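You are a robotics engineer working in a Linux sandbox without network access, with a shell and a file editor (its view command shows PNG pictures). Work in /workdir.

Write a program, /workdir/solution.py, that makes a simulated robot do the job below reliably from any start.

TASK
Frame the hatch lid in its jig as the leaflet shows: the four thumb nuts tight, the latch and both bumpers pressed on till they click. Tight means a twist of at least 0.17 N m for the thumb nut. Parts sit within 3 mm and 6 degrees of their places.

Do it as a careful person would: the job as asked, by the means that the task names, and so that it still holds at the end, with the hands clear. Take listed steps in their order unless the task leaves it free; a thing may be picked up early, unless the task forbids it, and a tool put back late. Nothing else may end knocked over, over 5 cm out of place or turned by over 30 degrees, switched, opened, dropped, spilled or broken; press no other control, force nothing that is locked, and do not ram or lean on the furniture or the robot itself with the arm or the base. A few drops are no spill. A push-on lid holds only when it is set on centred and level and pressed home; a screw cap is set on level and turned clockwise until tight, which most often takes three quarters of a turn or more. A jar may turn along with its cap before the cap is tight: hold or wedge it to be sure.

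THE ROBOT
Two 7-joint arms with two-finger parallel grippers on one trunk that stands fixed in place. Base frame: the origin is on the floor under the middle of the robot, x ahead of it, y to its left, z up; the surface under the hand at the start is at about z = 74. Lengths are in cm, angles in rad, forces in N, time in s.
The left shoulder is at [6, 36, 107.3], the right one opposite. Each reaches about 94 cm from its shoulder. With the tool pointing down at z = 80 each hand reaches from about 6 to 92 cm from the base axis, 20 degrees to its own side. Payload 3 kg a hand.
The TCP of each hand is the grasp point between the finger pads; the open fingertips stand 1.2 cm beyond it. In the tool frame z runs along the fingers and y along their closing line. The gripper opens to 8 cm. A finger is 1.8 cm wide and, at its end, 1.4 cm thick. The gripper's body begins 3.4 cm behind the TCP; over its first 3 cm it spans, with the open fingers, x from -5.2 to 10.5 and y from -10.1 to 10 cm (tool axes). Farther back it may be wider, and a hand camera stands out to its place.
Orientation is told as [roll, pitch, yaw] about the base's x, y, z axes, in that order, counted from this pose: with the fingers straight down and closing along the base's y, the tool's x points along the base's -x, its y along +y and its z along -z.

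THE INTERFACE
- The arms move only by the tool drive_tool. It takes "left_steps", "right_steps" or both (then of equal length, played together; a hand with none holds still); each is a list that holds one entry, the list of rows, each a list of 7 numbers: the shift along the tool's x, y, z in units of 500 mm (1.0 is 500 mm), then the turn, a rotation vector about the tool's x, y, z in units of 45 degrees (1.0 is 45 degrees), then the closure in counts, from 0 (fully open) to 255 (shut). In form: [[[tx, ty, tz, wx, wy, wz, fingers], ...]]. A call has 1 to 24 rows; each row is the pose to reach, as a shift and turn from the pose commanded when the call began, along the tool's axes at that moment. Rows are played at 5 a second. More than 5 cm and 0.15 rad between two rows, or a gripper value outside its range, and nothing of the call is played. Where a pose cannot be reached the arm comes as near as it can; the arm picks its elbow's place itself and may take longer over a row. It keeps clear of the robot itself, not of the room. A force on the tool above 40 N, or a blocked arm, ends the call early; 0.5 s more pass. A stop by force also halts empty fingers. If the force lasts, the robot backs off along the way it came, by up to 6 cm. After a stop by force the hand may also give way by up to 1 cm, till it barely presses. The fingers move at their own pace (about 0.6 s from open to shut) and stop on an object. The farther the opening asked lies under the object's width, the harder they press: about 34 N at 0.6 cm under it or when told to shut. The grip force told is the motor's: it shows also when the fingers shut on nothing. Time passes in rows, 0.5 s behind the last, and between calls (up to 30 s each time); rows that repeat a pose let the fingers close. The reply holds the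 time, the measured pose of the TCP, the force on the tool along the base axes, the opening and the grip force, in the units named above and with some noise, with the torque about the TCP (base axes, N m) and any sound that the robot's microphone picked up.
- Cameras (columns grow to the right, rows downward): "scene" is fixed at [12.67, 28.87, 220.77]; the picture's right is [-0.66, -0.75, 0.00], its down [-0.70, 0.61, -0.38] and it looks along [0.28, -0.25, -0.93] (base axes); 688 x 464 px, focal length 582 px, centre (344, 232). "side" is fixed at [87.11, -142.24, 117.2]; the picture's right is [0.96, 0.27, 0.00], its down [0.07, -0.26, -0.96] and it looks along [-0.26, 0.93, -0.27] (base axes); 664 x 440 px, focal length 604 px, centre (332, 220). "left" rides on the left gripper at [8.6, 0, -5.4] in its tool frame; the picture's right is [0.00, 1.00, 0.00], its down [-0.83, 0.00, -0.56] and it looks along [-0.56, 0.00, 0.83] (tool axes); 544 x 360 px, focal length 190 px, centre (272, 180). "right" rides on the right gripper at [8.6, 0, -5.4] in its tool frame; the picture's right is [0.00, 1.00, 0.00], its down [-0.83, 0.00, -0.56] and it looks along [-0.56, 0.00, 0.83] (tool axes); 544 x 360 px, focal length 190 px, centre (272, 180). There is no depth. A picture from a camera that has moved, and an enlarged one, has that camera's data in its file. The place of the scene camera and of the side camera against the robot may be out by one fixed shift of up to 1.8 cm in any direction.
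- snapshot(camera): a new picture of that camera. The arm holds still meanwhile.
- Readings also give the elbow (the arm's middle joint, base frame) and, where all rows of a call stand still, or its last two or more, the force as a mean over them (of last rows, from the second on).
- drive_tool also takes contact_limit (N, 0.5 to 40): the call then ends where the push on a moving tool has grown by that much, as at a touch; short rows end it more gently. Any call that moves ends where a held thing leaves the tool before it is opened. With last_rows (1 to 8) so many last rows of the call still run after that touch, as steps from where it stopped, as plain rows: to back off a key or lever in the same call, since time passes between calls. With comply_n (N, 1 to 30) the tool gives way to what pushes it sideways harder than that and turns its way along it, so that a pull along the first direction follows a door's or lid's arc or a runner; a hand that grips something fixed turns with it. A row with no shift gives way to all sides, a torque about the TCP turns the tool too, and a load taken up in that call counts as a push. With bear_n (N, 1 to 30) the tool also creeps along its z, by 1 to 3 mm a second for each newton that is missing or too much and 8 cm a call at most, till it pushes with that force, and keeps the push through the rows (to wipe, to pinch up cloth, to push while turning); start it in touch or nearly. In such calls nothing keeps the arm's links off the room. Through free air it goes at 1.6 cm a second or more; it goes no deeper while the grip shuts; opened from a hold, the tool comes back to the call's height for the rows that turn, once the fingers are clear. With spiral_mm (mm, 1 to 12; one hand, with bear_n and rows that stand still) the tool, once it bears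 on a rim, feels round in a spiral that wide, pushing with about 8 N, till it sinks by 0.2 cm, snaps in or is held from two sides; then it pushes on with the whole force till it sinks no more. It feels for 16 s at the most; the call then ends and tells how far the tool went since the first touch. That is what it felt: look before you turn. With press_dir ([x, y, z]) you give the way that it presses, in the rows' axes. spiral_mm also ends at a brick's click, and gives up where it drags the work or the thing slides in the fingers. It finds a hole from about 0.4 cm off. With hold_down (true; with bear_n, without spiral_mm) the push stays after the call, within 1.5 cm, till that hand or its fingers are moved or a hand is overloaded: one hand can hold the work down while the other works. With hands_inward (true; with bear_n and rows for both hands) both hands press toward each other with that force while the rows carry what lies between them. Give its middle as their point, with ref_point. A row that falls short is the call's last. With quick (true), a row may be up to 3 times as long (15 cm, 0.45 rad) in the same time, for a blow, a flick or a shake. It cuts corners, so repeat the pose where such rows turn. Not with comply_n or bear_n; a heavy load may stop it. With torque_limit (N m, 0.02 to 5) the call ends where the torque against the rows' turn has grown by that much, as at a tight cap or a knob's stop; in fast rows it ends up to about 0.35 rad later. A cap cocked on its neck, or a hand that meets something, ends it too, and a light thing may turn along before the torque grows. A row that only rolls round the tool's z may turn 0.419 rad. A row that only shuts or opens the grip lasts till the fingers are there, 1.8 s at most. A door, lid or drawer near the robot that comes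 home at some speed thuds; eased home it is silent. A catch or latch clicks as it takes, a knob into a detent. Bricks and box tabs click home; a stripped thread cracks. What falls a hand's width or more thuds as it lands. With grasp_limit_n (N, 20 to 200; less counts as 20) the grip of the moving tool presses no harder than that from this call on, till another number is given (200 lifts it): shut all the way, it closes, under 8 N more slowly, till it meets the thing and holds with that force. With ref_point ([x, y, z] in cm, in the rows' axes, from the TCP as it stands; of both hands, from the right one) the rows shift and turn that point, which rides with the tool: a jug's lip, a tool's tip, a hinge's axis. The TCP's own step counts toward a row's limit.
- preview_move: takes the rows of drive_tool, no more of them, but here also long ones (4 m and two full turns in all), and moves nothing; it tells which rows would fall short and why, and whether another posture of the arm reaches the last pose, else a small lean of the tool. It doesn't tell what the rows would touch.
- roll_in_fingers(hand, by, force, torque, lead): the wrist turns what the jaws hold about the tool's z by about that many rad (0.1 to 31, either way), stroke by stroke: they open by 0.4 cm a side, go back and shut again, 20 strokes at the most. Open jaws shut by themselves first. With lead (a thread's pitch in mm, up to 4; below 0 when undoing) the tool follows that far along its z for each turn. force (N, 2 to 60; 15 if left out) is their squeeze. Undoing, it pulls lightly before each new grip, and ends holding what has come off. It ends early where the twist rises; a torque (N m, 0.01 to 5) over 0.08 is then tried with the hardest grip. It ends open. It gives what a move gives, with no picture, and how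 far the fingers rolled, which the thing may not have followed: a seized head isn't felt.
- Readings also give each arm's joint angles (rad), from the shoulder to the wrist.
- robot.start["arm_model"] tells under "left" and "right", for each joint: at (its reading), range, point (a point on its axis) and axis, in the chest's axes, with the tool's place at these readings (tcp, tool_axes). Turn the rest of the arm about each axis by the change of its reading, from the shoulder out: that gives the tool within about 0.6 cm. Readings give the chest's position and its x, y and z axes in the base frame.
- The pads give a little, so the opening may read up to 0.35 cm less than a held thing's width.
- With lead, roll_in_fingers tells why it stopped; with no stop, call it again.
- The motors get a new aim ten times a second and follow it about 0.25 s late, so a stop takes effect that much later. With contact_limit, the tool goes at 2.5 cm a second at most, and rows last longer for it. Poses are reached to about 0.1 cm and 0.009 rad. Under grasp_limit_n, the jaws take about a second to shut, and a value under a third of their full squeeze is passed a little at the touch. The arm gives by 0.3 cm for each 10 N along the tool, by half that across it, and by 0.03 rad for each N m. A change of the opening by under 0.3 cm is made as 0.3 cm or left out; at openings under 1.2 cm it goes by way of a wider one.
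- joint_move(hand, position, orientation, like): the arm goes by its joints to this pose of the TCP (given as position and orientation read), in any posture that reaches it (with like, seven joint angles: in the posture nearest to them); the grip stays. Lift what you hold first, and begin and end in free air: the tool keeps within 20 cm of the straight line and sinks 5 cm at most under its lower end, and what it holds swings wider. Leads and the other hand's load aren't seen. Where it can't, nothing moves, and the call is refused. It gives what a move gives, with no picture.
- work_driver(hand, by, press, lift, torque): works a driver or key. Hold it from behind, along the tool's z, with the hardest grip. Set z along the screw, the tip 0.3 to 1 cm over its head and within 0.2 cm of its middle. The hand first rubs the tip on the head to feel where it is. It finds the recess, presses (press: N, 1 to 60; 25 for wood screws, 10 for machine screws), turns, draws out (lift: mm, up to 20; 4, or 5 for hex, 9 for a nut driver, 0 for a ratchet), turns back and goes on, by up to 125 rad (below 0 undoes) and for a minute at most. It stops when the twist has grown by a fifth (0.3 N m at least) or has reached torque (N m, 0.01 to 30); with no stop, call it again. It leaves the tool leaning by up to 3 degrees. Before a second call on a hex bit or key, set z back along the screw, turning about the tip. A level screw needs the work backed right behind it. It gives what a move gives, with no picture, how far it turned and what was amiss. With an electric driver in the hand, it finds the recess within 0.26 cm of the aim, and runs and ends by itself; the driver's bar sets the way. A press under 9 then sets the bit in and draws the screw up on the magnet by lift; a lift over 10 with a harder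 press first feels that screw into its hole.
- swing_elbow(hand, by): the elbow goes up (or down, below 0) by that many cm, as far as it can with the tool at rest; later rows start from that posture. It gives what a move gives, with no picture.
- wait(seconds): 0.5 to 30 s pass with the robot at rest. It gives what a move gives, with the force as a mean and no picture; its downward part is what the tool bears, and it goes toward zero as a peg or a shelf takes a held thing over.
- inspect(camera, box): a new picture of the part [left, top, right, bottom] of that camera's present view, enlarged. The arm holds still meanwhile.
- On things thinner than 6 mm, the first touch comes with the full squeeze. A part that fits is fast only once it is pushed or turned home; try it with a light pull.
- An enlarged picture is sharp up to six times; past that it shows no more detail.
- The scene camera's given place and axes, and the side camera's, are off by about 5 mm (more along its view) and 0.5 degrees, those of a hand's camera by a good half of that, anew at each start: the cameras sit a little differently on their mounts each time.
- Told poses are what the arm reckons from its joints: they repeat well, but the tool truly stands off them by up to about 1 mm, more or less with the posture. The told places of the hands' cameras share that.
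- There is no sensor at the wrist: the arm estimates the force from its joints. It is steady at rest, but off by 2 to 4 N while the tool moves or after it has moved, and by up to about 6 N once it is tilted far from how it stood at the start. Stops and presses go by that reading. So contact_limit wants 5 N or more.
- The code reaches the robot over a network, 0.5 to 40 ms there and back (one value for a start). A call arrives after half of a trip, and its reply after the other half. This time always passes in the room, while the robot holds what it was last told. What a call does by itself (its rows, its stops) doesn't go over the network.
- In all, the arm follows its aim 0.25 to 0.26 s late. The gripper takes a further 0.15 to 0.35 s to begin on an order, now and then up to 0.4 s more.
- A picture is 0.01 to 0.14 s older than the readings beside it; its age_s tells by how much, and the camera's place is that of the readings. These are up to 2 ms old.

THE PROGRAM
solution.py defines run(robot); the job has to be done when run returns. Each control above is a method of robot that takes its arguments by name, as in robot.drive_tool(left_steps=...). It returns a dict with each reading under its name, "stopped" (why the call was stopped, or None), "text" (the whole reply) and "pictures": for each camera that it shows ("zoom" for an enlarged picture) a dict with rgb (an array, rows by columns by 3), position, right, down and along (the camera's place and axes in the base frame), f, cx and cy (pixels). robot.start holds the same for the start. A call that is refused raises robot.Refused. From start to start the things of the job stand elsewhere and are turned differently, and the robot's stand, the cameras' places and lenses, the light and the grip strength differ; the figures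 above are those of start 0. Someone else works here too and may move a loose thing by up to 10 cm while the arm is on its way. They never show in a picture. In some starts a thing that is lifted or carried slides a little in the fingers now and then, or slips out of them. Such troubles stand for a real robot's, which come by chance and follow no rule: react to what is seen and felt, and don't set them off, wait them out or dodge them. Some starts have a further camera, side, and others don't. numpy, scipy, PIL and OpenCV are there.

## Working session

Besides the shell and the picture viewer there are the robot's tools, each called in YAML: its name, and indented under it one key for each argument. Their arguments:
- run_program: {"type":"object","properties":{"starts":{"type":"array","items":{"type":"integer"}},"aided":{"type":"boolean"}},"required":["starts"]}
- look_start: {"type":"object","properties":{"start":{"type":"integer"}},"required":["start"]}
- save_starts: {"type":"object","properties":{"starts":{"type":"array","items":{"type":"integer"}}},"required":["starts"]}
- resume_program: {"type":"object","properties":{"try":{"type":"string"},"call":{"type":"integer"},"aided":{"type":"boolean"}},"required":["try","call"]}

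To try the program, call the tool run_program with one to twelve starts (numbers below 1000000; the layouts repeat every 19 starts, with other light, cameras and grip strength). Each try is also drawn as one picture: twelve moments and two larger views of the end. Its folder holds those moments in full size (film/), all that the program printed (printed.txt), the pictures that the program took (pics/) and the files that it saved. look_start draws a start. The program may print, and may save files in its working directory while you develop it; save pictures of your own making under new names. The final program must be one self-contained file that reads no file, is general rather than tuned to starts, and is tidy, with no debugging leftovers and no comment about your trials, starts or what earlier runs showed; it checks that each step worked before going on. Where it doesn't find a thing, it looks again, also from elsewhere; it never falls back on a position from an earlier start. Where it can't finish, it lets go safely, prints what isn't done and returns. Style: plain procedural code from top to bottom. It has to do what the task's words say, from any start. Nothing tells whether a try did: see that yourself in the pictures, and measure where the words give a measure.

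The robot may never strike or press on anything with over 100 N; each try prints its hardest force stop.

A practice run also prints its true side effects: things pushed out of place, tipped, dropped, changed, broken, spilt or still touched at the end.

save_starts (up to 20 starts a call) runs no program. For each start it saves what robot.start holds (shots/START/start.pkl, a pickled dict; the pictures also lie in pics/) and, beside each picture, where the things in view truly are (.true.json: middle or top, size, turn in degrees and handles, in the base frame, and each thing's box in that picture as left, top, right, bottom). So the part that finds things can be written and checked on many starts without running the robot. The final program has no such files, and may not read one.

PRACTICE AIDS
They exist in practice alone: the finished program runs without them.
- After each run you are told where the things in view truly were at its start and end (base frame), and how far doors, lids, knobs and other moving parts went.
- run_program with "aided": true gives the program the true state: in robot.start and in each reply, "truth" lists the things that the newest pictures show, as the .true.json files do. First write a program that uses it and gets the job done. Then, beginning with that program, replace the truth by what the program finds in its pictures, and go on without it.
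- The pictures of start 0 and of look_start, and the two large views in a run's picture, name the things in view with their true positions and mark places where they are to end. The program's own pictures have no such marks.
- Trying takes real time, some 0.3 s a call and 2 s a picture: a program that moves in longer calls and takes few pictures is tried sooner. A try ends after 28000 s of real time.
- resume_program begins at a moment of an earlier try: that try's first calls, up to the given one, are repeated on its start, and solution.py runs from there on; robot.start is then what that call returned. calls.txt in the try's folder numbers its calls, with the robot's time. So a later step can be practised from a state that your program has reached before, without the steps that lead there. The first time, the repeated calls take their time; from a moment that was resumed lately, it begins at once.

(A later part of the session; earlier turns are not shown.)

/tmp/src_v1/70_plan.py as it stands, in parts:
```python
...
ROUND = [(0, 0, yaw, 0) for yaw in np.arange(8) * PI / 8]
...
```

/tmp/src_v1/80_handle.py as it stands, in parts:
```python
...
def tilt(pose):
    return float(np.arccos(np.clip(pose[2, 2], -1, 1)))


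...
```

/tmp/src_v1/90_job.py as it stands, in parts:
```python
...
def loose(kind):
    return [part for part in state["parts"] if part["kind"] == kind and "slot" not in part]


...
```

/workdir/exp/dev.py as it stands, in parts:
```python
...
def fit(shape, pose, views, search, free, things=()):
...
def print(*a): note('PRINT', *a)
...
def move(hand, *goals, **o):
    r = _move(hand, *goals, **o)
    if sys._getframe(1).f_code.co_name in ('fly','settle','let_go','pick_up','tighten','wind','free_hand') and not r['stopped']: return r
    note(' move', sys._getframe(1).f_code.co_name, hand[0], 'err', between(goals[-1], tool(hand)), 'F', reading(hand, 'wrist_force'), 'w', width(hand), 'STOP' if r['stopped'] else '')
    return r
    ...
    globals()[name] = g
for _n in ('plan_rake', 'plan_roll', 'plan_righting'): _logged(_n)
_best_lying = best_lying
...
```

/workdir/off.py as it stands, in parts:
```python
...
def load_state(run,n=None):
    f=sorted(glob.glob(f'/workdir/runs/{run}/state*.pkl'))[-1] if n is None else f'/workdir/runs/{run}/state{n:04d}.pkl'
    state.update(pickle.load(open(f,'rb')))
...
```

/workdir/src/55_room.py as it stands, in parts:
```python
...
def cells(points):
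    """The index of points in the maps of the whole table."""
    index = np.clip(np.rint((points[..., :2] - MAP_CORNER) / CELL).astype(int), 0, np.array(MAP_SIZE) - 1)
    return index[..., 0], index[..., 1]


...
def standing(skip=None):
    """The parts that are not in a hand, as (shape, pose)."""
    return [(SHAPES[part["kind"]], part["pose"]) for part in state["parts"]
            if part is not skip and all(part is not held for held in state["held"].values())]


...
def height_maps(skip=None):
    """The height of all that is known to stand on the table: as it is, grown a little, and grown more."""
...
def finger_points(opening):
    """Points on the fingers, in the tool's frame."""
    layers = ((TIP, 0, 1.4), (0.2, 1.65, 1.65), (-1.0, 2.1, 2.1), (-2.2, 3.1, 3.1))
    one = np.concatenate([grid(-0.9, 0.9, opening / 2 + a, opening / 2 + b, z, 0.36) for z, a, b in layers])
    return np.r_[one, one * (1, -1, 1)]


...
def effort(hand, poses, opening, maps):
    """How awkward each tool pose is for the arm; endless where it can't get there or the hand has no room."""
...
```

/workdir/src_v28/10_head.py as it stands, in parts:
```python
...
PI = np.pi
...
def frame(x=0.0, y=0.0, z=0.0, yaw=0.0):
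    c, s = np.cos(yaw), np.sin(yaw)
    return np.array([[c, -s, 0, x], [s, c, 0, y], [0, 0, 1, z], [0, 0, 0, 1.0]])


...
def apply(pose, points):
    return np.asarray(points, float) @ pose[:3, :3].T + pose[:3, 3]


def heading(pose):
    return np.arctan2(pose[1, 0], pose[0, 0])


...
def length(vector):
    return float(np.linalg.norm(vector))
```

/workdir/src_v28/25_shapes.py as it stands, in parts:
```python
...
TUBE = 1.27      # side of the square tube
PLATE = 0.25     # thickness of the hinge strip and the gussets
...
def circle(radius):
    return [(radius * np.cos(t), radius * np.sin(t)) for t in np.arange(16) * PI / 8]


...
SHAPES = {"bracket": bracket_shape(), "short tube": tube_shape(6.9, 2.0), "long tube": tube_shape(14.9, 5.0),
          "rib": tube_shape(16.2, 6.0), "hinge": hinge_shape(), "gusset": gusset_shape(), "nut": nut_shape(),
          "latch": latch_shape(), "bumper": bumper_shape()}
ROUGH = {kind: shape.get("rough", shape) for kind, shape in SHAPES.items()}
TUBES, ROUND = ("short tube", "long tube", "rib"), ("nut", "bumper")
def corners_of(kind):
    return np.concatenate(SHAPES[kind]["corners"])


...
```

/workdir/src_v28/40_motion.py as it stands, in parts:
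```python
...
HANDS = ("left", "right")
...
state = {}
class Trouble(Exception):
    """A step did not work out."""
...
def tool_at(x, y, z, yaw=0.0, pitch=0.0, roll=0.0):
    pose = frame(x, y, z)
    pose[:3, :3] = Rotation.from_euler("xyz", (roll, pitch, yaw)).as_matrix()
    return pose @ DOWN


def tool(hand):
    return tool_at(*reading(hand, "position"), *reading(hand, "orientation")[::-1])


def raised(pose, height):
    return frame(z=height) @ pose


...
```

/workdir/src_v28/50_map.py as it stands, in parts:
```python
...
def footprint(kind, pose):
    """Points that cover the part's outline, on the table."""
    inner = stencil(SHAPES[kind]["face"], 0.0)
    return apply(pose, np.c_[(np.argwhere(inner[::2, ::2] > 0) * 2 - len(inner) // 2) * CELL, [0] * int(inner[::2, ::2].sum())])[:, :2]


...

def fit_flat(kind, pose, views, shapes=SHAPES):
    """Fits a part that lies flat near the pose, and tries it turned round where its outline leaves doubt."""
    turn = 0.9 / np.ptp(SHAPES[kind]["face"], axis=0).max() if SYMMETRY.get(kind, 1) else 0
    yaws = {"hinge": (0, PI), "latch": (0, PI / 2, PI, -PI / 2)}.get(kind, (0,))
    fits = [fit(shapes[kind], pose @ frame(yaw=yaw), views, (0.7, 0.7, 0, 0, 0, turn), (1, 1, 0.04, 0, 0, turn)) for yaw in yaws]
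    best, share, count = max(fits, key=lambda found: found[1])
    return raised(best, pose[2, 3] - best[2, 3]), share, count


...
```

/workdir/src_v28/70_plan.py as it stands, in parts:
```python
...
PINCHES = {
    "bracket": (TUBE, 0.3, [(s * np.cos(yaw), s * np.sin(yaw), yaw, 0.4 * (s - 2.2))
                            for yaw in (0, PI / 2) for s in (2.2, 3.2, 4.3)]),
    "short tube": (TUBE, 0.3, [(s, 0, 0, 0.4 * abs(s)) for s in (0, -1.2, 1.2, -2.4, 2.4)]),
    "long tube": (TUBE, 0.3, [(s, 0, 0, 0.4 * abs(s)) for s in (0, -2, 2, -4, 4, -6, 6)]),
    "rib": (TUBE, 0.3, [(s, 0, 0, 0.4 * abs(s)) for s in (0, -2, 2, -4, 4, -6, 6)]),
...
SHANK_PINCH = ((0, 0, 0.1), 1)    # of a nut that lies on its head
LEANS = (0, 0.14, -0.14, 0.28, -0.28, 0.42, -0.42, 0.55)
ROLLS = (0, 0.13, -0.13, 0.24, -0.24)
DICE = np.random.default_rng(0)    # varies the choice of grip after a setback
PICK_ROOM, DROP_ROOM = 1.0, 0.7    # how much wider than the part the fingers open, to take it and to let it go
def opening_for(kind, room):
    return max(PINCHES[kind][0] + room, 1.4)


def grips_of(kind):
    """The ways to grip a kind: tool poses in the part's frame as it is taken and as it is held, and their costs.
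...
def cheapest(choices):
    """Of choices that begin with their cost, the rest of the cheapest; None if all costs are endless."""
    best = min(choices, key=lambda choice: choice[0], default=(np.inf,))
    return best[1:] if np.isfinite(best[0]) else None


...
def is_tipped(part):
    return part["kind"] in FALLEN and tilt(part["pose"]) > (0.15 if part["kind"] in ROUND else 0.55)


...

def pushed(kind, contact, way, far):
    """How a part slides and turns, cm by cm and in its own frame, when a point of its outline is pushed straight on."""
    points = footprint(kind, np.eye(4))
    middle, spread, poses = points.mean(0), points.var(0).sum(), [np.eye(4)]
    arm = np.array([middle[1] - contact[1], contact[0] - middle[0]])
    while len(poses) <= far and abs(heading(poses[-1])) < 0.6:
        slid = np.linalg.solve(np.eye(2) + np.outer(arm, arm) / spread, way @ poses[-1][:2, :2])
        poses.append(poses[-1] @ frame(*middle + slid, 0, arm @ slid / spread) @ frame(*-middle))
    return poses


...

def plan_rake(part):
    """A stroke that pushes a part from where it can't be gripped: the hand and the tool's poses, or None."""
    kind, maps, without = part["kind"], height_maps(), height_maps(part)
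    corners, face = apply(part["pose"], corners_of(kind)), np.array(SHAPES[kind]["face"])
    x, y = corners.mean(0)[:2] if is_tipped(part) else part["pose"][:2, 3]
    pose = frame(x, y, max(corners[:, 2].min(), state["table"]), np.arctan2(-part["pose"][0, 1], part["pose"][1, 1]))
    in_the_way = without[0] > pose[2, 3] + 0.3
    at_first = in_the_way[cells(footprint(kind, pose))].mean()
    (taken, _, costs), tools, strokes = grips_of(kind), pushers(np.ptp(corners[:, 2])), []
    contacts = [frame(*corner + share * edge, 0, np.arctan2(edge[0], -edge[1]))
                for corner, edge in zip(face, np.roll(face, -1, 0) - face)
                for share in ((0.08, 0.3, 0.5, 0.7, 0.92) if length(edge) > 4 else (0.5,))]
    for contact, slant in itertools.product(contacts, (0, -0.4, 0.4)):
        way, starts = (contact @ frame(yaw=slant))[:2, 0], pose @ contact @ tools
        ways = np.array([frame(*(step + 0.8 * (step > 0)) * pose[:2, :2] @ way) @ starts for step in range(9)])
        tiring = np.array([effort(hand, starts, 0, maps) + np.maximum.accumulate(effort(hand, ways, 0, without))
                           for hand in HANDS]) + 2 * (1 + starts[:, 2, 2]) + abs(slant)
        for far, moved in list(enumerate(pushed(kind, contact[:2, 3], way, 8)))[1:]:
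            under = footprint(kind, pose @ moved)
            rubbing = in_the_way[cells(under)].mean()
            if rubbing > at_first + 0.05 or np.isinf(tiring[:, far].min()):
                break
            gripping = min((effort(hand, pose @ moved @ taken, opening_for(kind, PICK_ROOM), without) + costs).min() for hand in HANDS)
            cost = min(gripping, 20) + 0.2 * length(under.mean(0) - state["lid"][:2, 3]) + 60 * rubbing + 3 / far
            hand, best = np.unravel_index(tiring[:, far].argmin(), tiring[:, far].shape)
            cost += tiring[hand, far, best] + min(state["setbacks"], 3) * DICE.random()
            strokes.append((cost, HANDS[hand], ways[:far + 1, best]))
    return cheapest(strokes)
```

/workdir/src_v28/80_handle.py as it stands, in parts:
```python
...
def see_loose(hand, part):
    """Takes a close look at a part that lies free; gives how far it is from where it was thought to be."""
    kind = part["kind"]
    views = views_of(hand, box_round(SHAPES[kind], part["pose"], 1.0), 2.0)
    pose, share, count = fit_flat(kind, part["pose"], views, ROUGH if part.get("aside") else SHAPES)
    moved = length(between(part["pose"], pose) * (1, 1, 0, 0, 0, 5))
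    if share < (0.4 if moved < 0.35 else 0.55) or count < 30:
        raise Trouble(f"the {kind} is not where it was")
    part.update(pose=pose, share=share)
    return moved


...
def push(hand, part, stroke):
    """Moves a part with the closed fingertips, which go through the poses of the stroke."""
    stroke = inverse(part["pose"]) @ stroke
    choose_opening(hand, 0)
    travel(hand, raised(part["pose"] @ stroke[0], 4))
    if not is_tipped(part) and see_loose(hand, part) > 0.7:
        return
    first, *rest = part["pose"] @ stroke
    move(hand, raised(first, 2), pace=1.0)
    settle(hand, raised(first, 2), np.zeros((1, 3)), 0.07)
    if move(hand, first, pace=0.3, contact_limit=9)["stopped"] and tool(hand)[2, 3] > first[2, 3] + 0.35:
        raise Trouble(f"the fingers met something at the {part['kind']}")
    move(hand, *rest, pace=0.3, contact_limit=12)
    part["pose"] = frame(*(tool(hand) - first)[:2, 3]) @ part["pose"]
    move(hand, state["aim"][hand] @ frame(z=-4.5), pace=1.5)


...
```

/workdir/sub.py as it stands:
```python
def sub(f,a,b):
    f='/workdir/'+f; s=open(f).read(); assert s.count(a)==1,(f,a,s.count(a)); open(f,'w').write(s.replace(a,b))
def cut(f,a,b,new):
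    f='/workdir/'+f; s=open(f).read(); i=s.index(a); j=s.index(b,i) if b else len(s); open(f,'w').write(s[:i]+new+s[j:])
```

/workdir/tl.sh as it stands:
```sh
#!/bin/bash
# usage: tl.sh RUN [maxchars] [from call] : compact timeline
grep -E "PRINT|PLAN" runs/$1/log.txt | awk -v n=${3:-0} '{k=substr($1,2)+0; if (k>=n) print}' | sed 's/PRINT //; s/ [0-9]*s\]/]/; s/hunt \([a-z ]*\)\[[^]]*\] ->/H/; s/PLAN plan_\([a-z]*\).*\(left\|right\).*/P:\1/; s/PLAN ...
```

View /workdir/runs/030_start75/f1082_3071_see_loose.jpg

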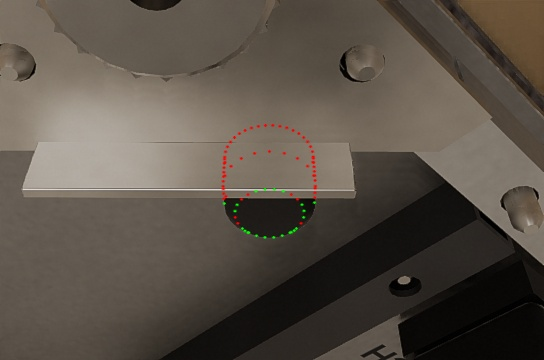

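```bash
cd /workdir && python3 - <<'E'
from sub import *
sub('src/50_map.py','def fit_flat(kind, pose, views, shapes=SHAPES):','def fit_flat(kind, pose, views, shapes=SHAPES, things=()):')
sub('src/50_map.py','''    fits = [fit(shapes[kind], pose @ frame(yaw=yaw), views, (0.7, 0.7, 0, 0, 0, turn), (1, 1, 0.04, 0, 0, turn)) for yaw in yaws]
''','''    fits = [fit(shapes[kind], pose @ frame(yaw=yaw), views, (0.7, 0.7, 0, 0, 0, turn), (1, 1, 0.04, 0, 0, turn), things)
            for yaw in yaws]
''')
sub('src/80_handle.py','''    pose, share, count = fit_flat(kind, part["pose"], views, ROUGH if part.get("aside") else SHAPES)
''','''    pose, share, count = fit_flat(kind, part["pose"], views, ROUGH if part.get("aside") else SHAPES, standing(part))
    if count < 30 and "merit" not in part:    # hidden from here, but known from other sides
        return 0.0
''')
cut('src/70_plan.py','def pushed(',None,'''def fingertips_on(point):
    """Tool poses at which the closed fingertips, flat or with an edge, just touch a point from above."""
    poses = [tool_at(0, 0, 0, toward, lean) @ frame(yaw=turn) for lean in (0, 0.2, 0.45, 0.7)
             for toward in np.arange(8) * PI / 4 for turn in (np.arange(8) * PI / 4 if lean else (0, PI / 8))]
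    tips = [apply(pose, finger_points(0)) for pose in poses]
    return np.array([frame(*point - at[at[:, 2] < at[:, 2].min() + 0.02].mean(0)) @ pose for at, pose in zip(tips, poses)])


def plan_drag(part):
    """A stroke that drags a part by its top from where it can't be gripped: the hand and the tool's poses, or None."""
    kind, pose, without = part["kind"], part["pose"], height_maps(part)
    corners, (taken, _, costs), strokes = apply(pose, corners_of(kind)), grips_of(kind), []
    touches = [(*corners.mean(0)[:2], corners[:, 2].max())] if is_tipped(part) else apply(pose, TOUCHES[kind])
    starts = np.concatenate([fingertips_on(touch) for touch in touches])
    firsts = np.array([effort(hand, raised(starts, 0.1), 0, height_maps() if tilt(pose) < 0.05 else without) for hand in HANDS])
    firsts += 3 * np.linalg.norm(starts[:, :2, 2], axis=1) + 0.3 * np.linalg.norm(starts[:, :2, 3] - touches[0][:2], axis=1)
    starts = raised(starts, -0.25)
    x, y = corners.mean(0)[:2] if is_tipped(part) else pose[:2, 3]
    flat = frame(x, y, max(corners[:, 2].min(), state["table"]), np.arctan2(-pose[0, 1], pose[1, 1]))
    in_the_way, under = without[0] > flat[2, 3] + 0.3, footprint(kind, flat)
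    for way in np.array(circle(1)):
        tiring = firsts + [effort(hand, starts, 0, without) for hand in HANDS]
        for far in range(1, 3 if kind in ROUND else 7):
            shift, rubbing = frame(*far * way), in_the_way[cells(under + far * way)].mean()
            tiring = np.maximum(tiring, firsts + [effort(hand, shift @ starts, 0, without) for hand in HANDS])
            if rubbing > in_the_way[cells(under)].mean() + 0.03 or np.isinf(tiring.min()):
                break
            gripping = min((effort(hand, shift @ flat @ taken, opening_for(kind, PICK_ROOM) + 0.5, without) + costs).min()
                           for hand in HANDS)
            hand, best = np.unravel_index(tiring.argmin(), tiring.shape)
            cost = min(gripping, 20) + 0.2 * length(under.mean(0) + far * way - state["lid"][:2, 3]) + 60 * rubbing + 3 / far
            cost += tiring.min() + min(state["setbacks"], 3) * DICE.random()
            strokes.append((cost, HANDS[hand], np.array([starts[best], shift @ starts[best]])))
    return cheapest(strokes)
''')
sub('src/70_plan.py','''LEANS = (0,''','''# Where the fingertips may bear on a part to drag it.
TOUCHES = {"bracket": [(0.3, 0.3, TUBE), (2.2, 0, TUBE), (0, 2.2, TUBE)], "gusset": [(1.4, 1.4, PLATE)],
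           "hinge": [(-0.4, y, PLATE) for y in (0, -5, 5)], "nut": [(0, 0, 1.77)], "latch": [(0, 0, 2.8)],
           "bumper": [(0, 0, 1.44)], **{kind: [(x, 0, TUBE) for x, *_ in PINCHES[kind][2]] for kind in TUBES}}
LEANS = (0,''')
sub('src/90_job.py','plan_rake(part)','plan_drag(part)')
sub('src/80_handle.py','''    if move(hand, first, pace=0.3, contact_limit=9)["stopped"] and tool(hand)[2, 3] > first[2, 3] + 0.35:
        raise Trouble(f"the fingers met something at the {part['kind']}")
    move(hand, *rest, pace=0.3, contact_limit=12)
''','''    if move(hand, first, pace=0.12, contact_limit=9)["stopped"] and tool(hand)[2, 3] > first[2, 3] + 0.45:
        raise Trouble(f"the fingers met something at the {part['kind']}")
    move(hand, first, *rest, pace=0.25, contact_limit=16)
''')
sub('exp/dev.py',"('plan_rake',","('plan_drag',")
E
cat > t_drag.py <<'E'
from off import *
ims=[]
for run,n,kind in [a.split(':') for a in sys.argv[1:]]:
    load_state(run,int(n)); state['setbacks']=0
    for part in loose(kind)[:2]:
        t=time.time(); plan=plan_drag(part)
        if not plan: print(run,'none'); continue
        h,s=plan
        print(run,part['pose'][:3,3].round(1),round(heading(part['pose']),2),h,s[0][:3,3].round(1),(s[-1]-s[0])[:2,3].round(1),s[0][:3,2].round(2),s[0][:3,0].round(2),round(time.time()-t,1))
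        top=height_maps()[0]; im=np.uint8(np.clip((top-74)*60,0,255)); im=cv2.cvtColor(im,cv2.COLOR_GRAY2RGB)
        for k,col in((0,(0,255,0)),(-1,(255,0,0))):
            p=apply(s[k],finger_points(0)); p=p[p[:,2]<p[:,2].min()+.3]; im[cells(p)]=col
        i,j=cells(part['pose'][:2,3]); ims.append(cv2.resize(im[i-50:i+50,j-50:j+50][::-1,::-1],(300,300),interpolation=0))
ims+=[ims[0]*0]*(-len(ims)%4)
Image.fromarray(np.vstack([np.hstack(ims[i:i+4]) for i in range(0,len(ims),4)])).save('/tmp/m.png')
E
for r in 022_start59 022_start62 029_start105 029_start92 029_start99 030_start84; do grep plan_rake runs/$r/log.txt | head -1 | cut -c1-100 | sed "s/^/$r /"; done; grep plan_rake runs/030_start84/log.txt | cut -c1-90 | head -8;  grep -l plan_rake runs/0[12]*/log.txt
```

```text
022_start59 [349 435s] PLAN plan_rake rib [89.4, -18.94, 73.97, -0.0, 0.0, 1.72] right (array([ 91.27, -18.66,  
022_start62 [323 415s] PLAN plan_rake rib [83.19, -7.74, 73.85, -0.0, -0.0, 1.29] right (array([ 84.24, -15.14, 
029_start105 [762 1605s] PLAN plan_rake nut [80.33, -10.46, 73.95, 0.0, 0.0, -0.0] right (array([ 81.02, -13.93, 
029_start92 [465 588s] PLAN plan_rake gusset [76.36, 56.53, 73.97, -0.0, -0.0, 1.26] left (array([80.39, 58.79, 
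029_start99 [290 418s] PLAN plan_rake long tube [68.24, 0.69, 74.91, 0.0, 0.0, 1.61] left (array([ 6.788e+01,  1
030_start84 [1197 2042s] PLAN plan_rake bumper [39.87, -7.3, 74.85, 0.0, 0.0, -0.0] right (array([43.17, -7.96, 
[1197 2042s] PLAN plan_rake bumper [39.87, -7.3, 74.85, 0.0, 0.0, -0.0] right (array([43.1
[1218 2090s] PLAN plan_rake bumper [39.35, -7.49, 76.07, 3.11, 0.05, 3.14] None None
[1236 2122s] PLAN plan_rake bumper [39.36, -7.52, 74.85, 0.0, 0.0, -0.0] right (array([42.
[1256 2163s] PLAN plan_rake bumper [39.38, -7.52, 74.85, 0.0, 0.0, -0.0] right (array([42.
[1278 2215s] PLAN plan_rake bumper [38.82, -6.97, 74.85, 0.0, 0.0, -0.0] None None
[1294 2245s] PLAN plan_rake bumper [38.8, -6.97, 74.85, 0.0, 0.0, -0.0] None None
[1310 2274s] PLAN plan_rake bumper [38.81, -6.97, 74.85, 0.0, 0.0, -0.0] None None
[1327 2314s] PLAN plan_rake bumper [38.81, -6.97, 74.85, 0.0, 0.0, -0.03] None None
runs/017_start24/log.txt
runs/021_start24/log.txt
runs/021_start40/log.txt
runs/022_start59/log.txt
runs/022_start62/log.txt
runs/023_start73/log.txt
runs/023_start74/log.txt
runs/023_start75/log.txt
runs/023_start76/log.txt
runs/023_start80/log.txt
runs/023_start84/log.txt
runs/023_start85/log.txt
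runs/029_start105/log.txt
runs/029_start92/log.txt
runs/029_start99/log.txt
```

```bash
cd /workdir && python3 t_drag.py 022_start59:349:rib 022_start62:323:rib 029_start105:762:nut 029_start92:465:gusset "029_start99:290:long tube" 030_start84:1197:bumper 030_start84:1294:bumper 030_start73:890:gusset 2>&1 | cut -c1-200
```

```text
022_start59 [ 89.4 -18.9  74. ] 1.72 right [ 89.7 -18.9  76.5] [-6.  0.] [ 0.43 -0.   -0.9 ] [-0.9  -0.   -0.43] 0.6
022_start62 [83.2 -7.7 73.8] 1.29 right [83.6 -6.8 76.7] [-2.8  2.8] [ 0.31  0.31 -0.9 ] [-0.95  0.05 -0.31] 0.9
029_start105 [ 80.3 -10.5  73.9] -0.0 right [ 81.  -10.5  76.8] [-1.8  0.8] [ 0.2  -0.   -0.98] [-0.98 -0.   -0.2 ] 0.1
029_start92 none
029_start99 [68.2  0.7 74.9] 1.61 right [67.6 -0.1 77.4] [-6.  0.] [-0.14  0.14 -0.98] [ 0.99  0.01 -0.14] 2.5
030_start84 [39.9 -7.3 74.9] -0.0 right [40.3 -6.8 77.4] [ 1.4 -1.4] [ 0.14  0.14 -0.98] [-0.69 -0.69 -0.2 ] 0.4
030_start84 [ 66.7 -28.9  74. ] 0.0 right [ 66.7 -28.9  76.3] [-1.4  1.4] [ 0.  0. -1.] [-1.  0.  0.] 0.3
030_start84 [38.8 -7.  74.9] -0.0 right [40.2 -6.6 77.5] [1.8 0.8] [ 0.2  -0.   -0.98] [ 0.69 -0.71  0.14] 0.3
030_start84 [ 66.7 -28.9  74. ] 0.0 right [ 66.7 -28.9  76.3] [-1.4  1.4] [ 0.  0. -1.] [-1.  0.  0.] 0.3
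030_start73 none
```

View /tmp/m.png

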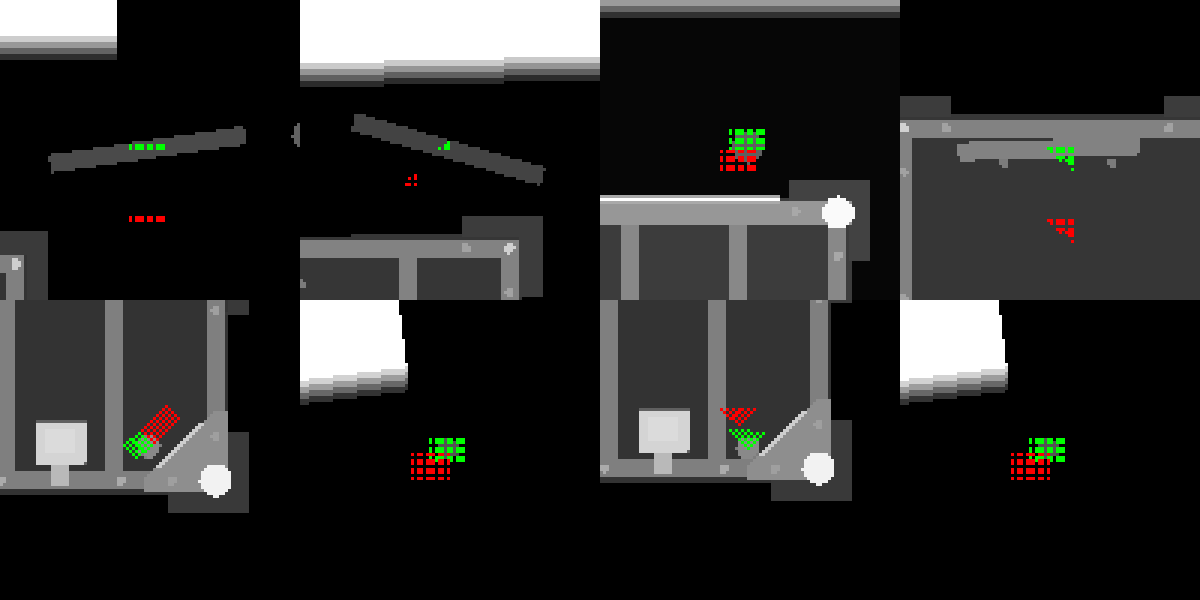

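```bash
cd /workdir && python3 - <<'E'
from sub import *
sub('src/70_plan.py','''    starts = raised(starts, -0.25)
''','')
sub('src/70_plan.py','np.array([starts[best], shift @ starts[best]])','raised(np.array([starts[best], shift @ starts[best]]), -0.3)')
sub('src/70_plan.py','''for turn in (np.arange(8) * PI / 4 if lean else (0, PI / 8))]''','''for turn in np.arange(8 if lean else 1) * PI / 4]''')
sub('src/70_plan.py','''for toward in np.arange(8) * PI / 4 for''','''for toward in np.arange(16) * PI / 8 for''')
sub('src/70_plan.py','''    firsts += 3 * np.linalg.norm(starts[:, :2, 2], axis=1) + 0.3''','''    firsts += 3 * np.abs(starts[:, 2, :2]).sum(1) + 0.3''')
sub('src/80_handle.py','first[2, 3] + 0.45','first[2, 3] + 0.55')
E
python3 t_drag.py 022_start59:349:rib 022_start62:323:rib 029_start92:465:gusset 030_start73:890:gusset 2>&1 | cut -c1-200; ./tl.sh 030_start86 700 1330;  ./tl.sh 030_start74 1300 1330; ls runs/030_start86/film | tail -4
```

```text
022_start59 [ 89.4 -18.9  74. ] 1.72 right [ 89.7 -18.8  76.4] [-6.  0.] [ 0.4   0.17 -0.9 ] [-0.83 -0.34 -0.43] 1.1
022_start62 [83.2 -7.7 73.8] 1.29 right [ 82.3 -11.4  76.3] [-3.  0.] [ 0.31  0.31 -0.9 ] [-0.64 -0.64 -0.43] 1.4
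029_start92 [76.4 56.5 74. ] 1.26 left [76.6 58.3 75.4] [-2.3 -5.5] [ 0.2  -0.   -0.98] [-0. -1.  0.] 0.3
030_start73 none
[1330] H [62.7, -23.08, 74.12, 0.01, -0.02, -0.0] 0.8|[1330] C[0.0, 0.0, 1.55, 3.14, 0.0, 2.36] to [57.1, -10.0, 2.0] True|[1340] DROP bumper|[1358] H [59.19, -7.15, 76.81, 2.98, 1.51, 1.32] 0.31|[1374] H [57.11, -15.07, 77.1, 0.88, 0.52, 1.16] 0.35|[1391] H [58.53, -13.87, 76.53, -0.2, 0.56, -1.3] 0.35|[1407] H [57.43, -5.79, 77.16, -2.9, 1.35, 1.72] 0.34|[1422] H [72.23, -18.58, 76.22, 0.59, 0.44, 2.57] 0.35|[1438] H [54.51, -20.08, 75.56, -3.13, 1.37, -3.11] 0.39|[1457] H [71.77, 9.6, 74.97, 0.33, 0.72, 0.52] 0.37|[1472] H [56.81, 9.65, 76.15, -3.13, 1.09, -0.02] 0.36|[1491] H [91.38, -18.48, 76.9, -2.92, 1.39, 2.09] 0.38|[1506] H [91.19, -22.55, 76.24, -0.01, 0.92, -0.01] 0.4|[1524] H [7

[1340] DROP bumper|[1357] H [47.13, 6.52, 74.27, 0.15, 0.86, 1.0] 0.43|[1373] H [47.77, 6.86, 75.23, -3.04, -0.0, -3.14] 0.45|[1389] H [60.59, 12.59, 75.98, -3.12, 1.47, 1.48] 0.46|[1404] H [47.55, 6.64, 74.39, -0.12, 0.59, -0.52] 0.47|[1421] H [58.46, 29.96, 75.11, -0.17, 0.62, 2.5] 0.41|[1437] H [58.54, 30.05, 75.48, 1.21, 1.44, 1.21] 0.43|[1456] H [47.36, 7.28, 73.88, 0.63, -0.62, -0.23] 0.54|[1456] P:righting|[1489] H [47.13, 29.5, 74.04, 0.34, 0.6, 1.71] 0.51|[1489] P:righting|[1515] H [46.31, 31.43, 74.15, 0.08, 0.25, 1.65] 0.54|[1515] P:righting|[1541] H [48.78, 33.05, 75.15, -3.1, -0.44, -3.08] 0.5|[1559] H [48.1, 33.36, 74.34, 0.16, 0.24, -0.3] 0.53|[1559] P:righting|[1591] H [48.33, 33.37, 75.31, -2.58, -0.13, 3.13] 0.51|[1591] P:righting|[1621] H [48.69, 33.19, 75.38, 3.05, 0.12, 3.14] 0.53|[1621] P:righting|[1624] the fingers met something at the bumper|[1641] H [48.94, 33.15, 75.33, 3.09, -0.14, 1.08] 0.51|[1641] P:righting|[1644] the fingers met something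 at the bumper|[1661] H [49.03, 33.5, 74.42, 0.14, 0.55, -0.8] 0.52|[1661] P:righting|[1690] H [56.88, 35.93, 75.38, 3.06, 0.11, 3.14] 0.51|[1690] P:righting|[1717] H [57.42, 36.88, 74.42, -0.21, 0.84, -1.06] 0.49|[1733] H [57.46, 37.02, 74.44, -0.18, 0.92, -1.06] 0.52|[1733] P:righting|[1761] H [56.98, 35.72, 74.35

08_2261s.png
09_3160s.png
10_3720s.png
11_4164s.png
```

```bash
cd /workdir && cat lookat.py | head -20; grep -E "^\[(1358|1357) .*hunt" runs/030_start86/log.txt runs/030_start74/log.txt | cut -c1-140; python3 - <<'E'
from PIL import Image
a=[Image.open(f'/workdir/runs/030_start{s}/film/'+sorted(__import__('os').listdir(f'/workdir/runs/030_start{s}/film'))[-1]) for s in (86,74)]
print(a[0].size)
m=Image.new('RGB',(a[0].width*2,a[0].height)); [m.paste(x,(i*a[0].width,0)) for i,x in enumerate(a)]; m.save('/tmp/m.png')
E
```

```text
# usage: lookat.py RUN:N:x:y[:half] ... -> rows of the three sights, cropped round the place
from t_h2 import *
def crop(sights,at,half=8,size=400,over=None):
    out=[]
    for vs in sights:
        # re-project all views of the sight into one virtual camera that looks at the place
        eye=vs[0]['camera'][:3,3]; z=(at-eye)/length(at-eye); x=np.cross(z,[1,0,0]) ; x/=length(x); y=np.cross(z,x)
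        cam=np.eye(4); cam[:3,:3]=np.c_[x,y,z]; cam[:3,3]=eye; f=size/2*length(at-eye)/half
        u,v=np.meshgrid(np.arange(size)+.5-size/2,np.arange(size)+.5-size/2); P=apply(cam,length(at-eye)*np.dstack([u/f,v/f,np.ones_like(u)]))
        im=np.zeros((size,size,3),np.uint8)
        for w in vs:
            px=(project(w,P)[0]-.5).astype(np.float32); h,wd=w['rgb'].shape[:2]
            ok=(px>=0).all(2)&(px<(wd-1,h-1)).all(2); im[ok]=cv2.remap(w['rgb'],px,None,cv2.INTER_CUBIC)[ok]
        V=dict(rgb=im,f=f,centre=np.array([size/2,size/2]),camera=cam,hand=vs[0]['hand'])
        if over: im=draw(V,over[0],over[1],over[2],k=1)
        out.append(im)
    return np.hstack(out)
if __name__=='__main__':
    rows=[]
    for a in sys.argv[1:]:
runs/030_start86/log.txt:[1358 2371s] PRINT hunt bumper [58.8, -12.8, 78.1] -> [59.19, -7.15, 76.81, 2.98, 1.51, 1.32] 0.31
runs/030_start74/log.txt:[1357 2430s] PRINT hunt bumper [58.8, 10.2, 77.4] -> [47.13, 6.52, 74.27, 0.15, 0.86, 1.0] 0.43
(640, 400)
```

View /tmp/m.png

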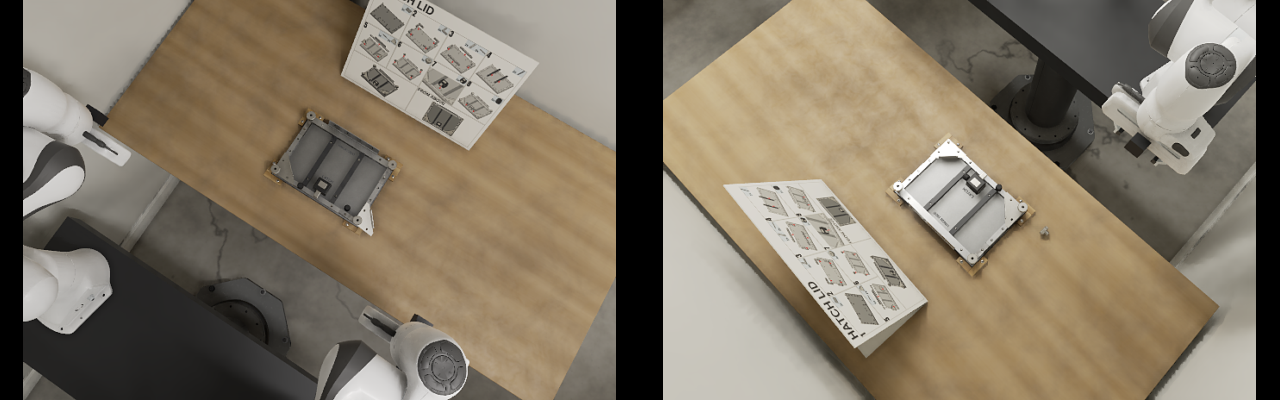

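```bash
cd /workdir && ./tl.sh 030_start86 1500 800; grep -E "passed its limit|blocked" runs/030_start86/log.txt | cut -c1-200; python3 lookat.py 030_start86:1358:59:-14:9 030_start74:1357:57:12:11
```

```text
[801] fitted: hinge|[801] C[2.93, 2.93, 1.65, 3.14, 0.0, 2.36] to [57.1, 7.9, -1.6] True|[816] DROP gusset|[833] H [61.62, 27.66, 73.95, 0.0, -0.0, -0.27] 0.93|[833] C[2.93, 2.93, 1.65, 3.14, 0.0, -0.79] to [57.1, 7.9, -1.6] True|[844] DROP gusset|[863] H [72.56, 24.73, 73.93, 0.0, 0.0, -2.83] 1.0|[863] C[2.93, 2.93, 1.65, 3.14, 0.0, -0.79] to [57.1, 7.9, -1.6] True|[890] fitted: gusset|[890] C[2.93, 2.93, 1.65, 3.14, 0.0, 2.36] to [57.1, -17.9, 0.0] True|[923] fitted: gusset|[923] C[0.0, 0.0, 1.85, 3.14, 0.0, 2.75] to [74.9, -17.9, 2.8] True|[936] DROP nut|[954] H [70.35, -33.74, 74.02, -0.03, -0.03, -0.02] 0.62|[954] C[0.0, 0.0, 1.85, 3.14, 0.0, 2.75] to [74.9, -17.9, 2.8] True|[970] fitted: nut|[970] C[0.0, 0.0, 1.85, -3.14, 0.0, -2.36] to [57.1, -17.9, 0.0] True|[980] DROP nut|[997] H [51.22, -21.29, 75.73, 3.12, 0.01, 3.14] 0.64|[997] P:righting|[1025] H [53.07, -25.39, 75.09, -0.42, 1.47, -0.85] 0.68|[1025] P:righting|[1055] H [57.34, -29.09, 74.04, 0.01, 0.03, 2.75] 0.73|[1055] C[0.0, 0.0, 1.85, 3.14, 0.0, 1.57] to [57.1, -17.9, 2.4] True|[1070] fitted: nut|[1070] C[0.0, 0.0, 1.85, 3.14, 0.0, 2.75] to [57.1, 7.9, 0.0] True|[1081] DROP nut|[1099] H [63.89, -12.93, 74.92, -0.02, -0.01, 0.05] 0.57|[1099] C[0.0, 0.0, 1.85, -3.14, 0.0, -1.57] to [57.1, 7.9, -2.0] True|[1118] fitted: nut|[1118] C[-0.13, 0.0, 1.96, 3.14, 0.14, 3.14] to [66.0, -5.0, 0.0] False|[1129] C[0.0, 0.0, 1.85, 3.14, 0.0, 2.36] to [74.9, 7.9, -1.6] True|[1147] fitted: nut|[1147] C[0.0, 0.0, 2.65, 3.14, 

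[56 94s] CALL drive_tool {} row 6 (left hand): the arm was blocked {'the left forearm leant on something, up to 23 N': ''} t 65.4 [38.47, 38.07, 101.85] F [0.6, 0.5, 2.7] w 8.0
[327 476s] CALL drive_tool {} row 1 (right hand): the force on the tool passed its limit at 40 N (the readings are from after the stop) {} t 424.3 [80.17, -19.66, 76.38] F [-1.0, 0.6, -0.1] w 1.46
```

View /tmp/m.png

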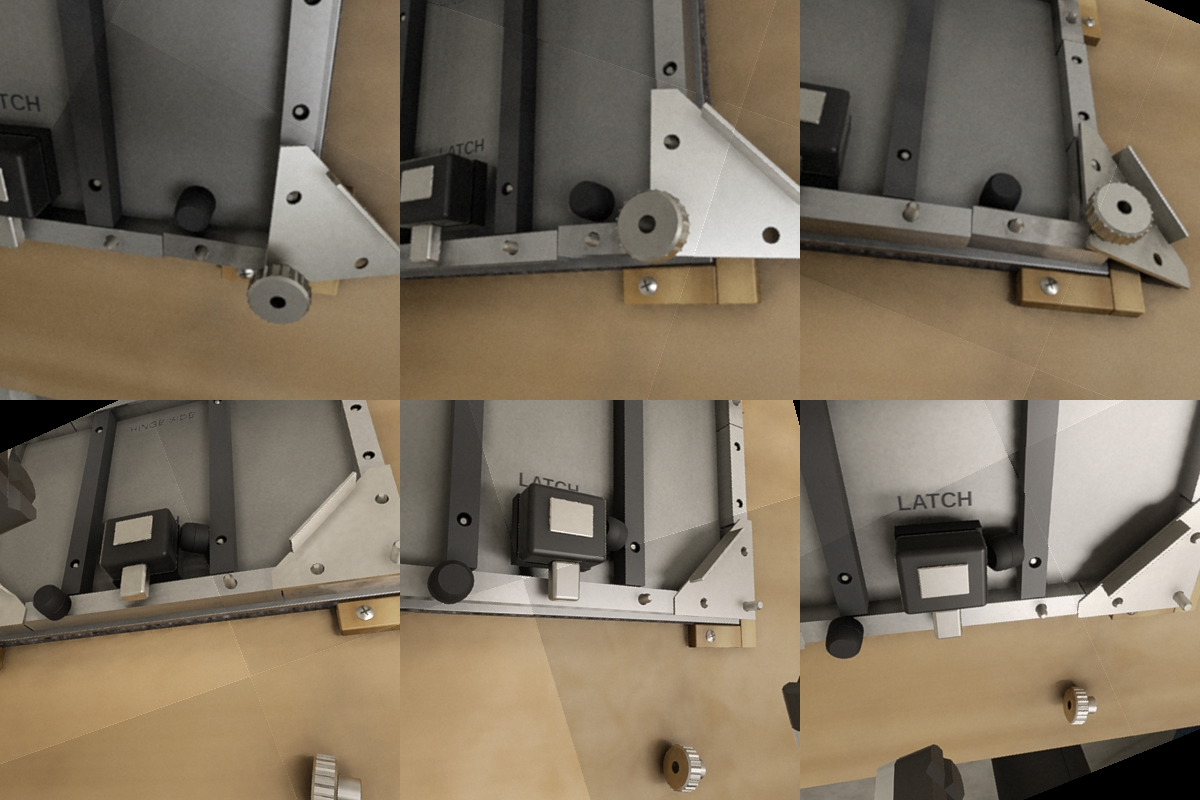

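```bash
cd /workdir && grep -E "^\[(89[0-9]|9[012][0-9]) " runs/030_start86/log.txt | cut -c1-170 | head -40; python3 lookat.py 030_start86:997:57:-17:9 030_start86:1025:57:-17:9
```

```text
[890 1430s] fit f0890_2783_see_seated d [0.031, -0.035, 0.047, 0.003, -0.013, -0.002] q 0.73 359 5
[890 1430s] PRINT fitted: gusset
[890 1430s] PLAN gusset left [61.6, 27.7, -0.3] grip [2.93, 2.93, 1.65, 3.14, 0.0, 2.36] to [57.1, -17.9, 0.0] True
[893 1432s] fit f0893_2784_see_loose d [-0.076, 0.037, -0.008, 0.0, -0.0, -0.004] q 0.89 159 1
[899 1435s] fit f0899_2785_see_held d [0.014, -0.03, -0.056, 0.005, -0.003, -0.0] q 0.94 171 2
[902 1440s] fit f0902_2786_see_held d [0.027, 0.019, 0.052, 0.004, -0.007, -0.0] q 0.93 169 2
[906 1441s] fit f0906_2787_see_lid d [-0.104, -0.105, -0.005, 0.002, 0.001, -0.001] q 0.75 1163 4
[913 1445s]  settle 0.044 7
[914 1448s]  move thread_on l err [-0.031, 0.028, -0.062, -0.0, -0.003, 0.003] F [2.5, -0.9, 4.4] w 0.11 
[916 1449s] fit f0916_2788_see_held d [0.002, 0.004, 0.003, 0.003, 0.002, 0.001] q 0.8 168 2
[922 1453s] fit f0922_2789_see_lid d [-0.105, -0.155, 0.031, 0.004, -0.0, -0.002] q 0.66 1525 4
[923 1453s] fit f0923_2790_see_seated d [0.016, 0.075, 0.038, 0.002, -0.002, -0.001] q 0.73 348 5
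[923 1453s] PRINT fitted: gusset
[923 1454s] PLAN nut right [64.8, -43.7, -0.0] grip [0.0, 0.0, 1.85, 3.14, 0.0, 2.75] to [74.9, -17.9, 2.8] True
[928 1459s] fit f0928_2791_see_loose d [-0.044, -0.049, 0.026, -0.0, -0.0, -0.0] q 0.77 91 1
```

View /tmp/m.png

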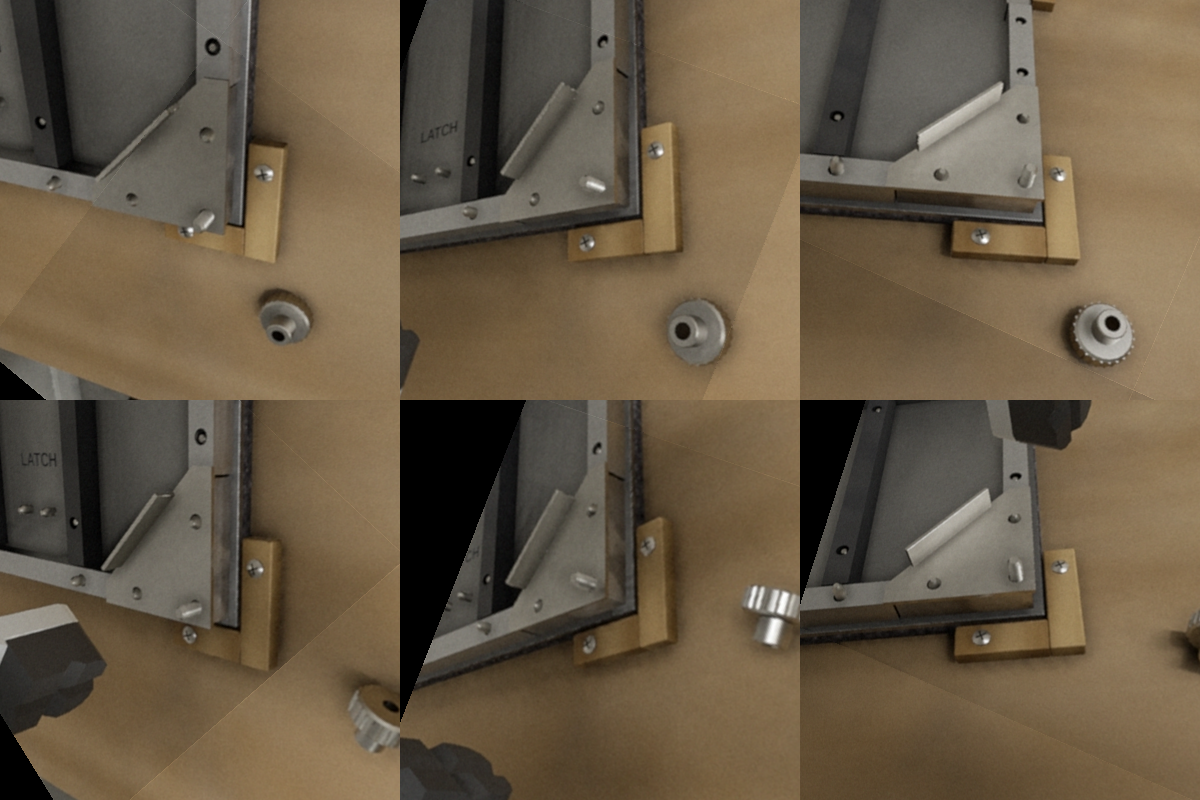

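```bash
cd /workdir && grep -E "^\[(10[5-9][0-9]|11[01][0-9]) " runs/030_start86/log.txt | grep -v -E "seen_at|<" | cut -c1-150 | head -30; python3 lookat.py 030_start86:1099:59:-15:9 030_start86:1180:59:-15:9
```

```text
[1055 1750s] PRINT hunt nut [57.2, -29.0, 74.2] -> [57.34, -29.09, 74.04, 0.01, 0.03, 2.75] 0.73
[1055 1750s] PLAN nut right [57.3, -29.1, 2.7] grip [0.0, 0.0, 1.85, 3.14, 0.0, 1.57] to [57.1, -17.9, 2.4] True
[1057 1761s] fit f1057_3639_see_loose d [0.04, -0.086, 0.025, -0.0, 0.0, 0.0] q 0.75 92 1
[1062 1766s] fit f1062_3640_see_held d [-0.003, -0.015, 0.018, 0.0, -0.003, 0.0] q 0.86 85 1
[1064 1769s] fit f1064_3641_see_held d [-0.07, -0.043, 0.003, -0.0, -0.002, -0.0] q 0.86 83 1
[1065 1770s] fit f1065_3642_see_lid d [-0.012, -0.196, -0.003, 0.001, 0.0, -0.001] q 0.62 558 1
[1067 1772s]  settle 0.037 2
[1068 1778s]  move thread_on r err [-0.029, 0.009, -0.165, -0.002, -0.0, -0.001] F [-4.0, -1.5, 5.7] w 2.3 
[1070 1784s] PRINT fitted: nut
[1070 1784s] PLAN nut right [58.5, -46.7, -0.0] grip [0.0, 0.0, 1.85, 3.14, 0.0, 2.75] to [57.1, 7.9, 0.0] True
[1073 1786s] fit f1073_3643_see_loose d [-0.057, 0.055, 0.022, 0.0, -0.0, -0.0] q 0.8 91 1
[1078 1790s] fit f1078_3644_see_held d [0.04, 0.02, 0.011, 0.001, -0.003, -0.0] q 0.79 86 1
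[1081 1797s] PRINT DROP nut
[1099 1852s] PRINT hunt nut [62.8, -7.0, 77.4] -> [63.89, -12.93, 74.92, -0.02, -0.01, 0.05] 0.57
[1099 1852s] PLAN nut right [63.9, -12.9, 0.0] grip [0.0, 0.0, 1.85, -3.14, 0.0, -1.57] to [57.1, 7.9, -2.0] True
[1101 1864s] fit f1101_3879_see_loose d [-0.019, 0.011, 0.023, 0.0, -0.0, 0.0] q 0.75 90 1
[1106 1870s] fit f1106_3880_see_held d [-0.025, -0.03, 0.006, 0.0, -0.002, 0.0] q 0.83 85 1
[1108 1874s] fit f1108_3881_see_held d [0.009, -0.0, 0.01, 0.0, -0.003, -0.0] q 0.79 85 1
[1110 1875s] fit f1110_3882_see_lid d [-0.054, 0.023, 0.067, 0.004, -0.003, 0.003] q 0.63 1288 2
[1114 1878s]  settle 0.013 4
[1115 1882s] CALL drive_tool {'contact_limit': 9} row 6 (right hand): CONTACT {} t 1548.9 [57.07, 7.95, 79.28] F [1.0, -0.3, -0.2] w 2.34
[1115 1882s]  move thread_on r err [-0.026, 0.047, -0.57, 0.005, 0.005, -0.0] F [1.0, -0.3, -0.2] w 2.34 STOP
[1116 1902s] CALL drive_tool {'bear_n': 10, 'spiral_mm': 2} row 3 (right hand): it sank and bears again, or is held from two sides {'the right tool we
[1118 1906s] PRINT fitted: nut
[1118 1907s] PLAN nut right [81.5, -9.9, 0.0] grip [-0.13, 0.0, 1.96, 3.14, 0.14, 3.14] to [66.0, -5.0, 0.0] False
```

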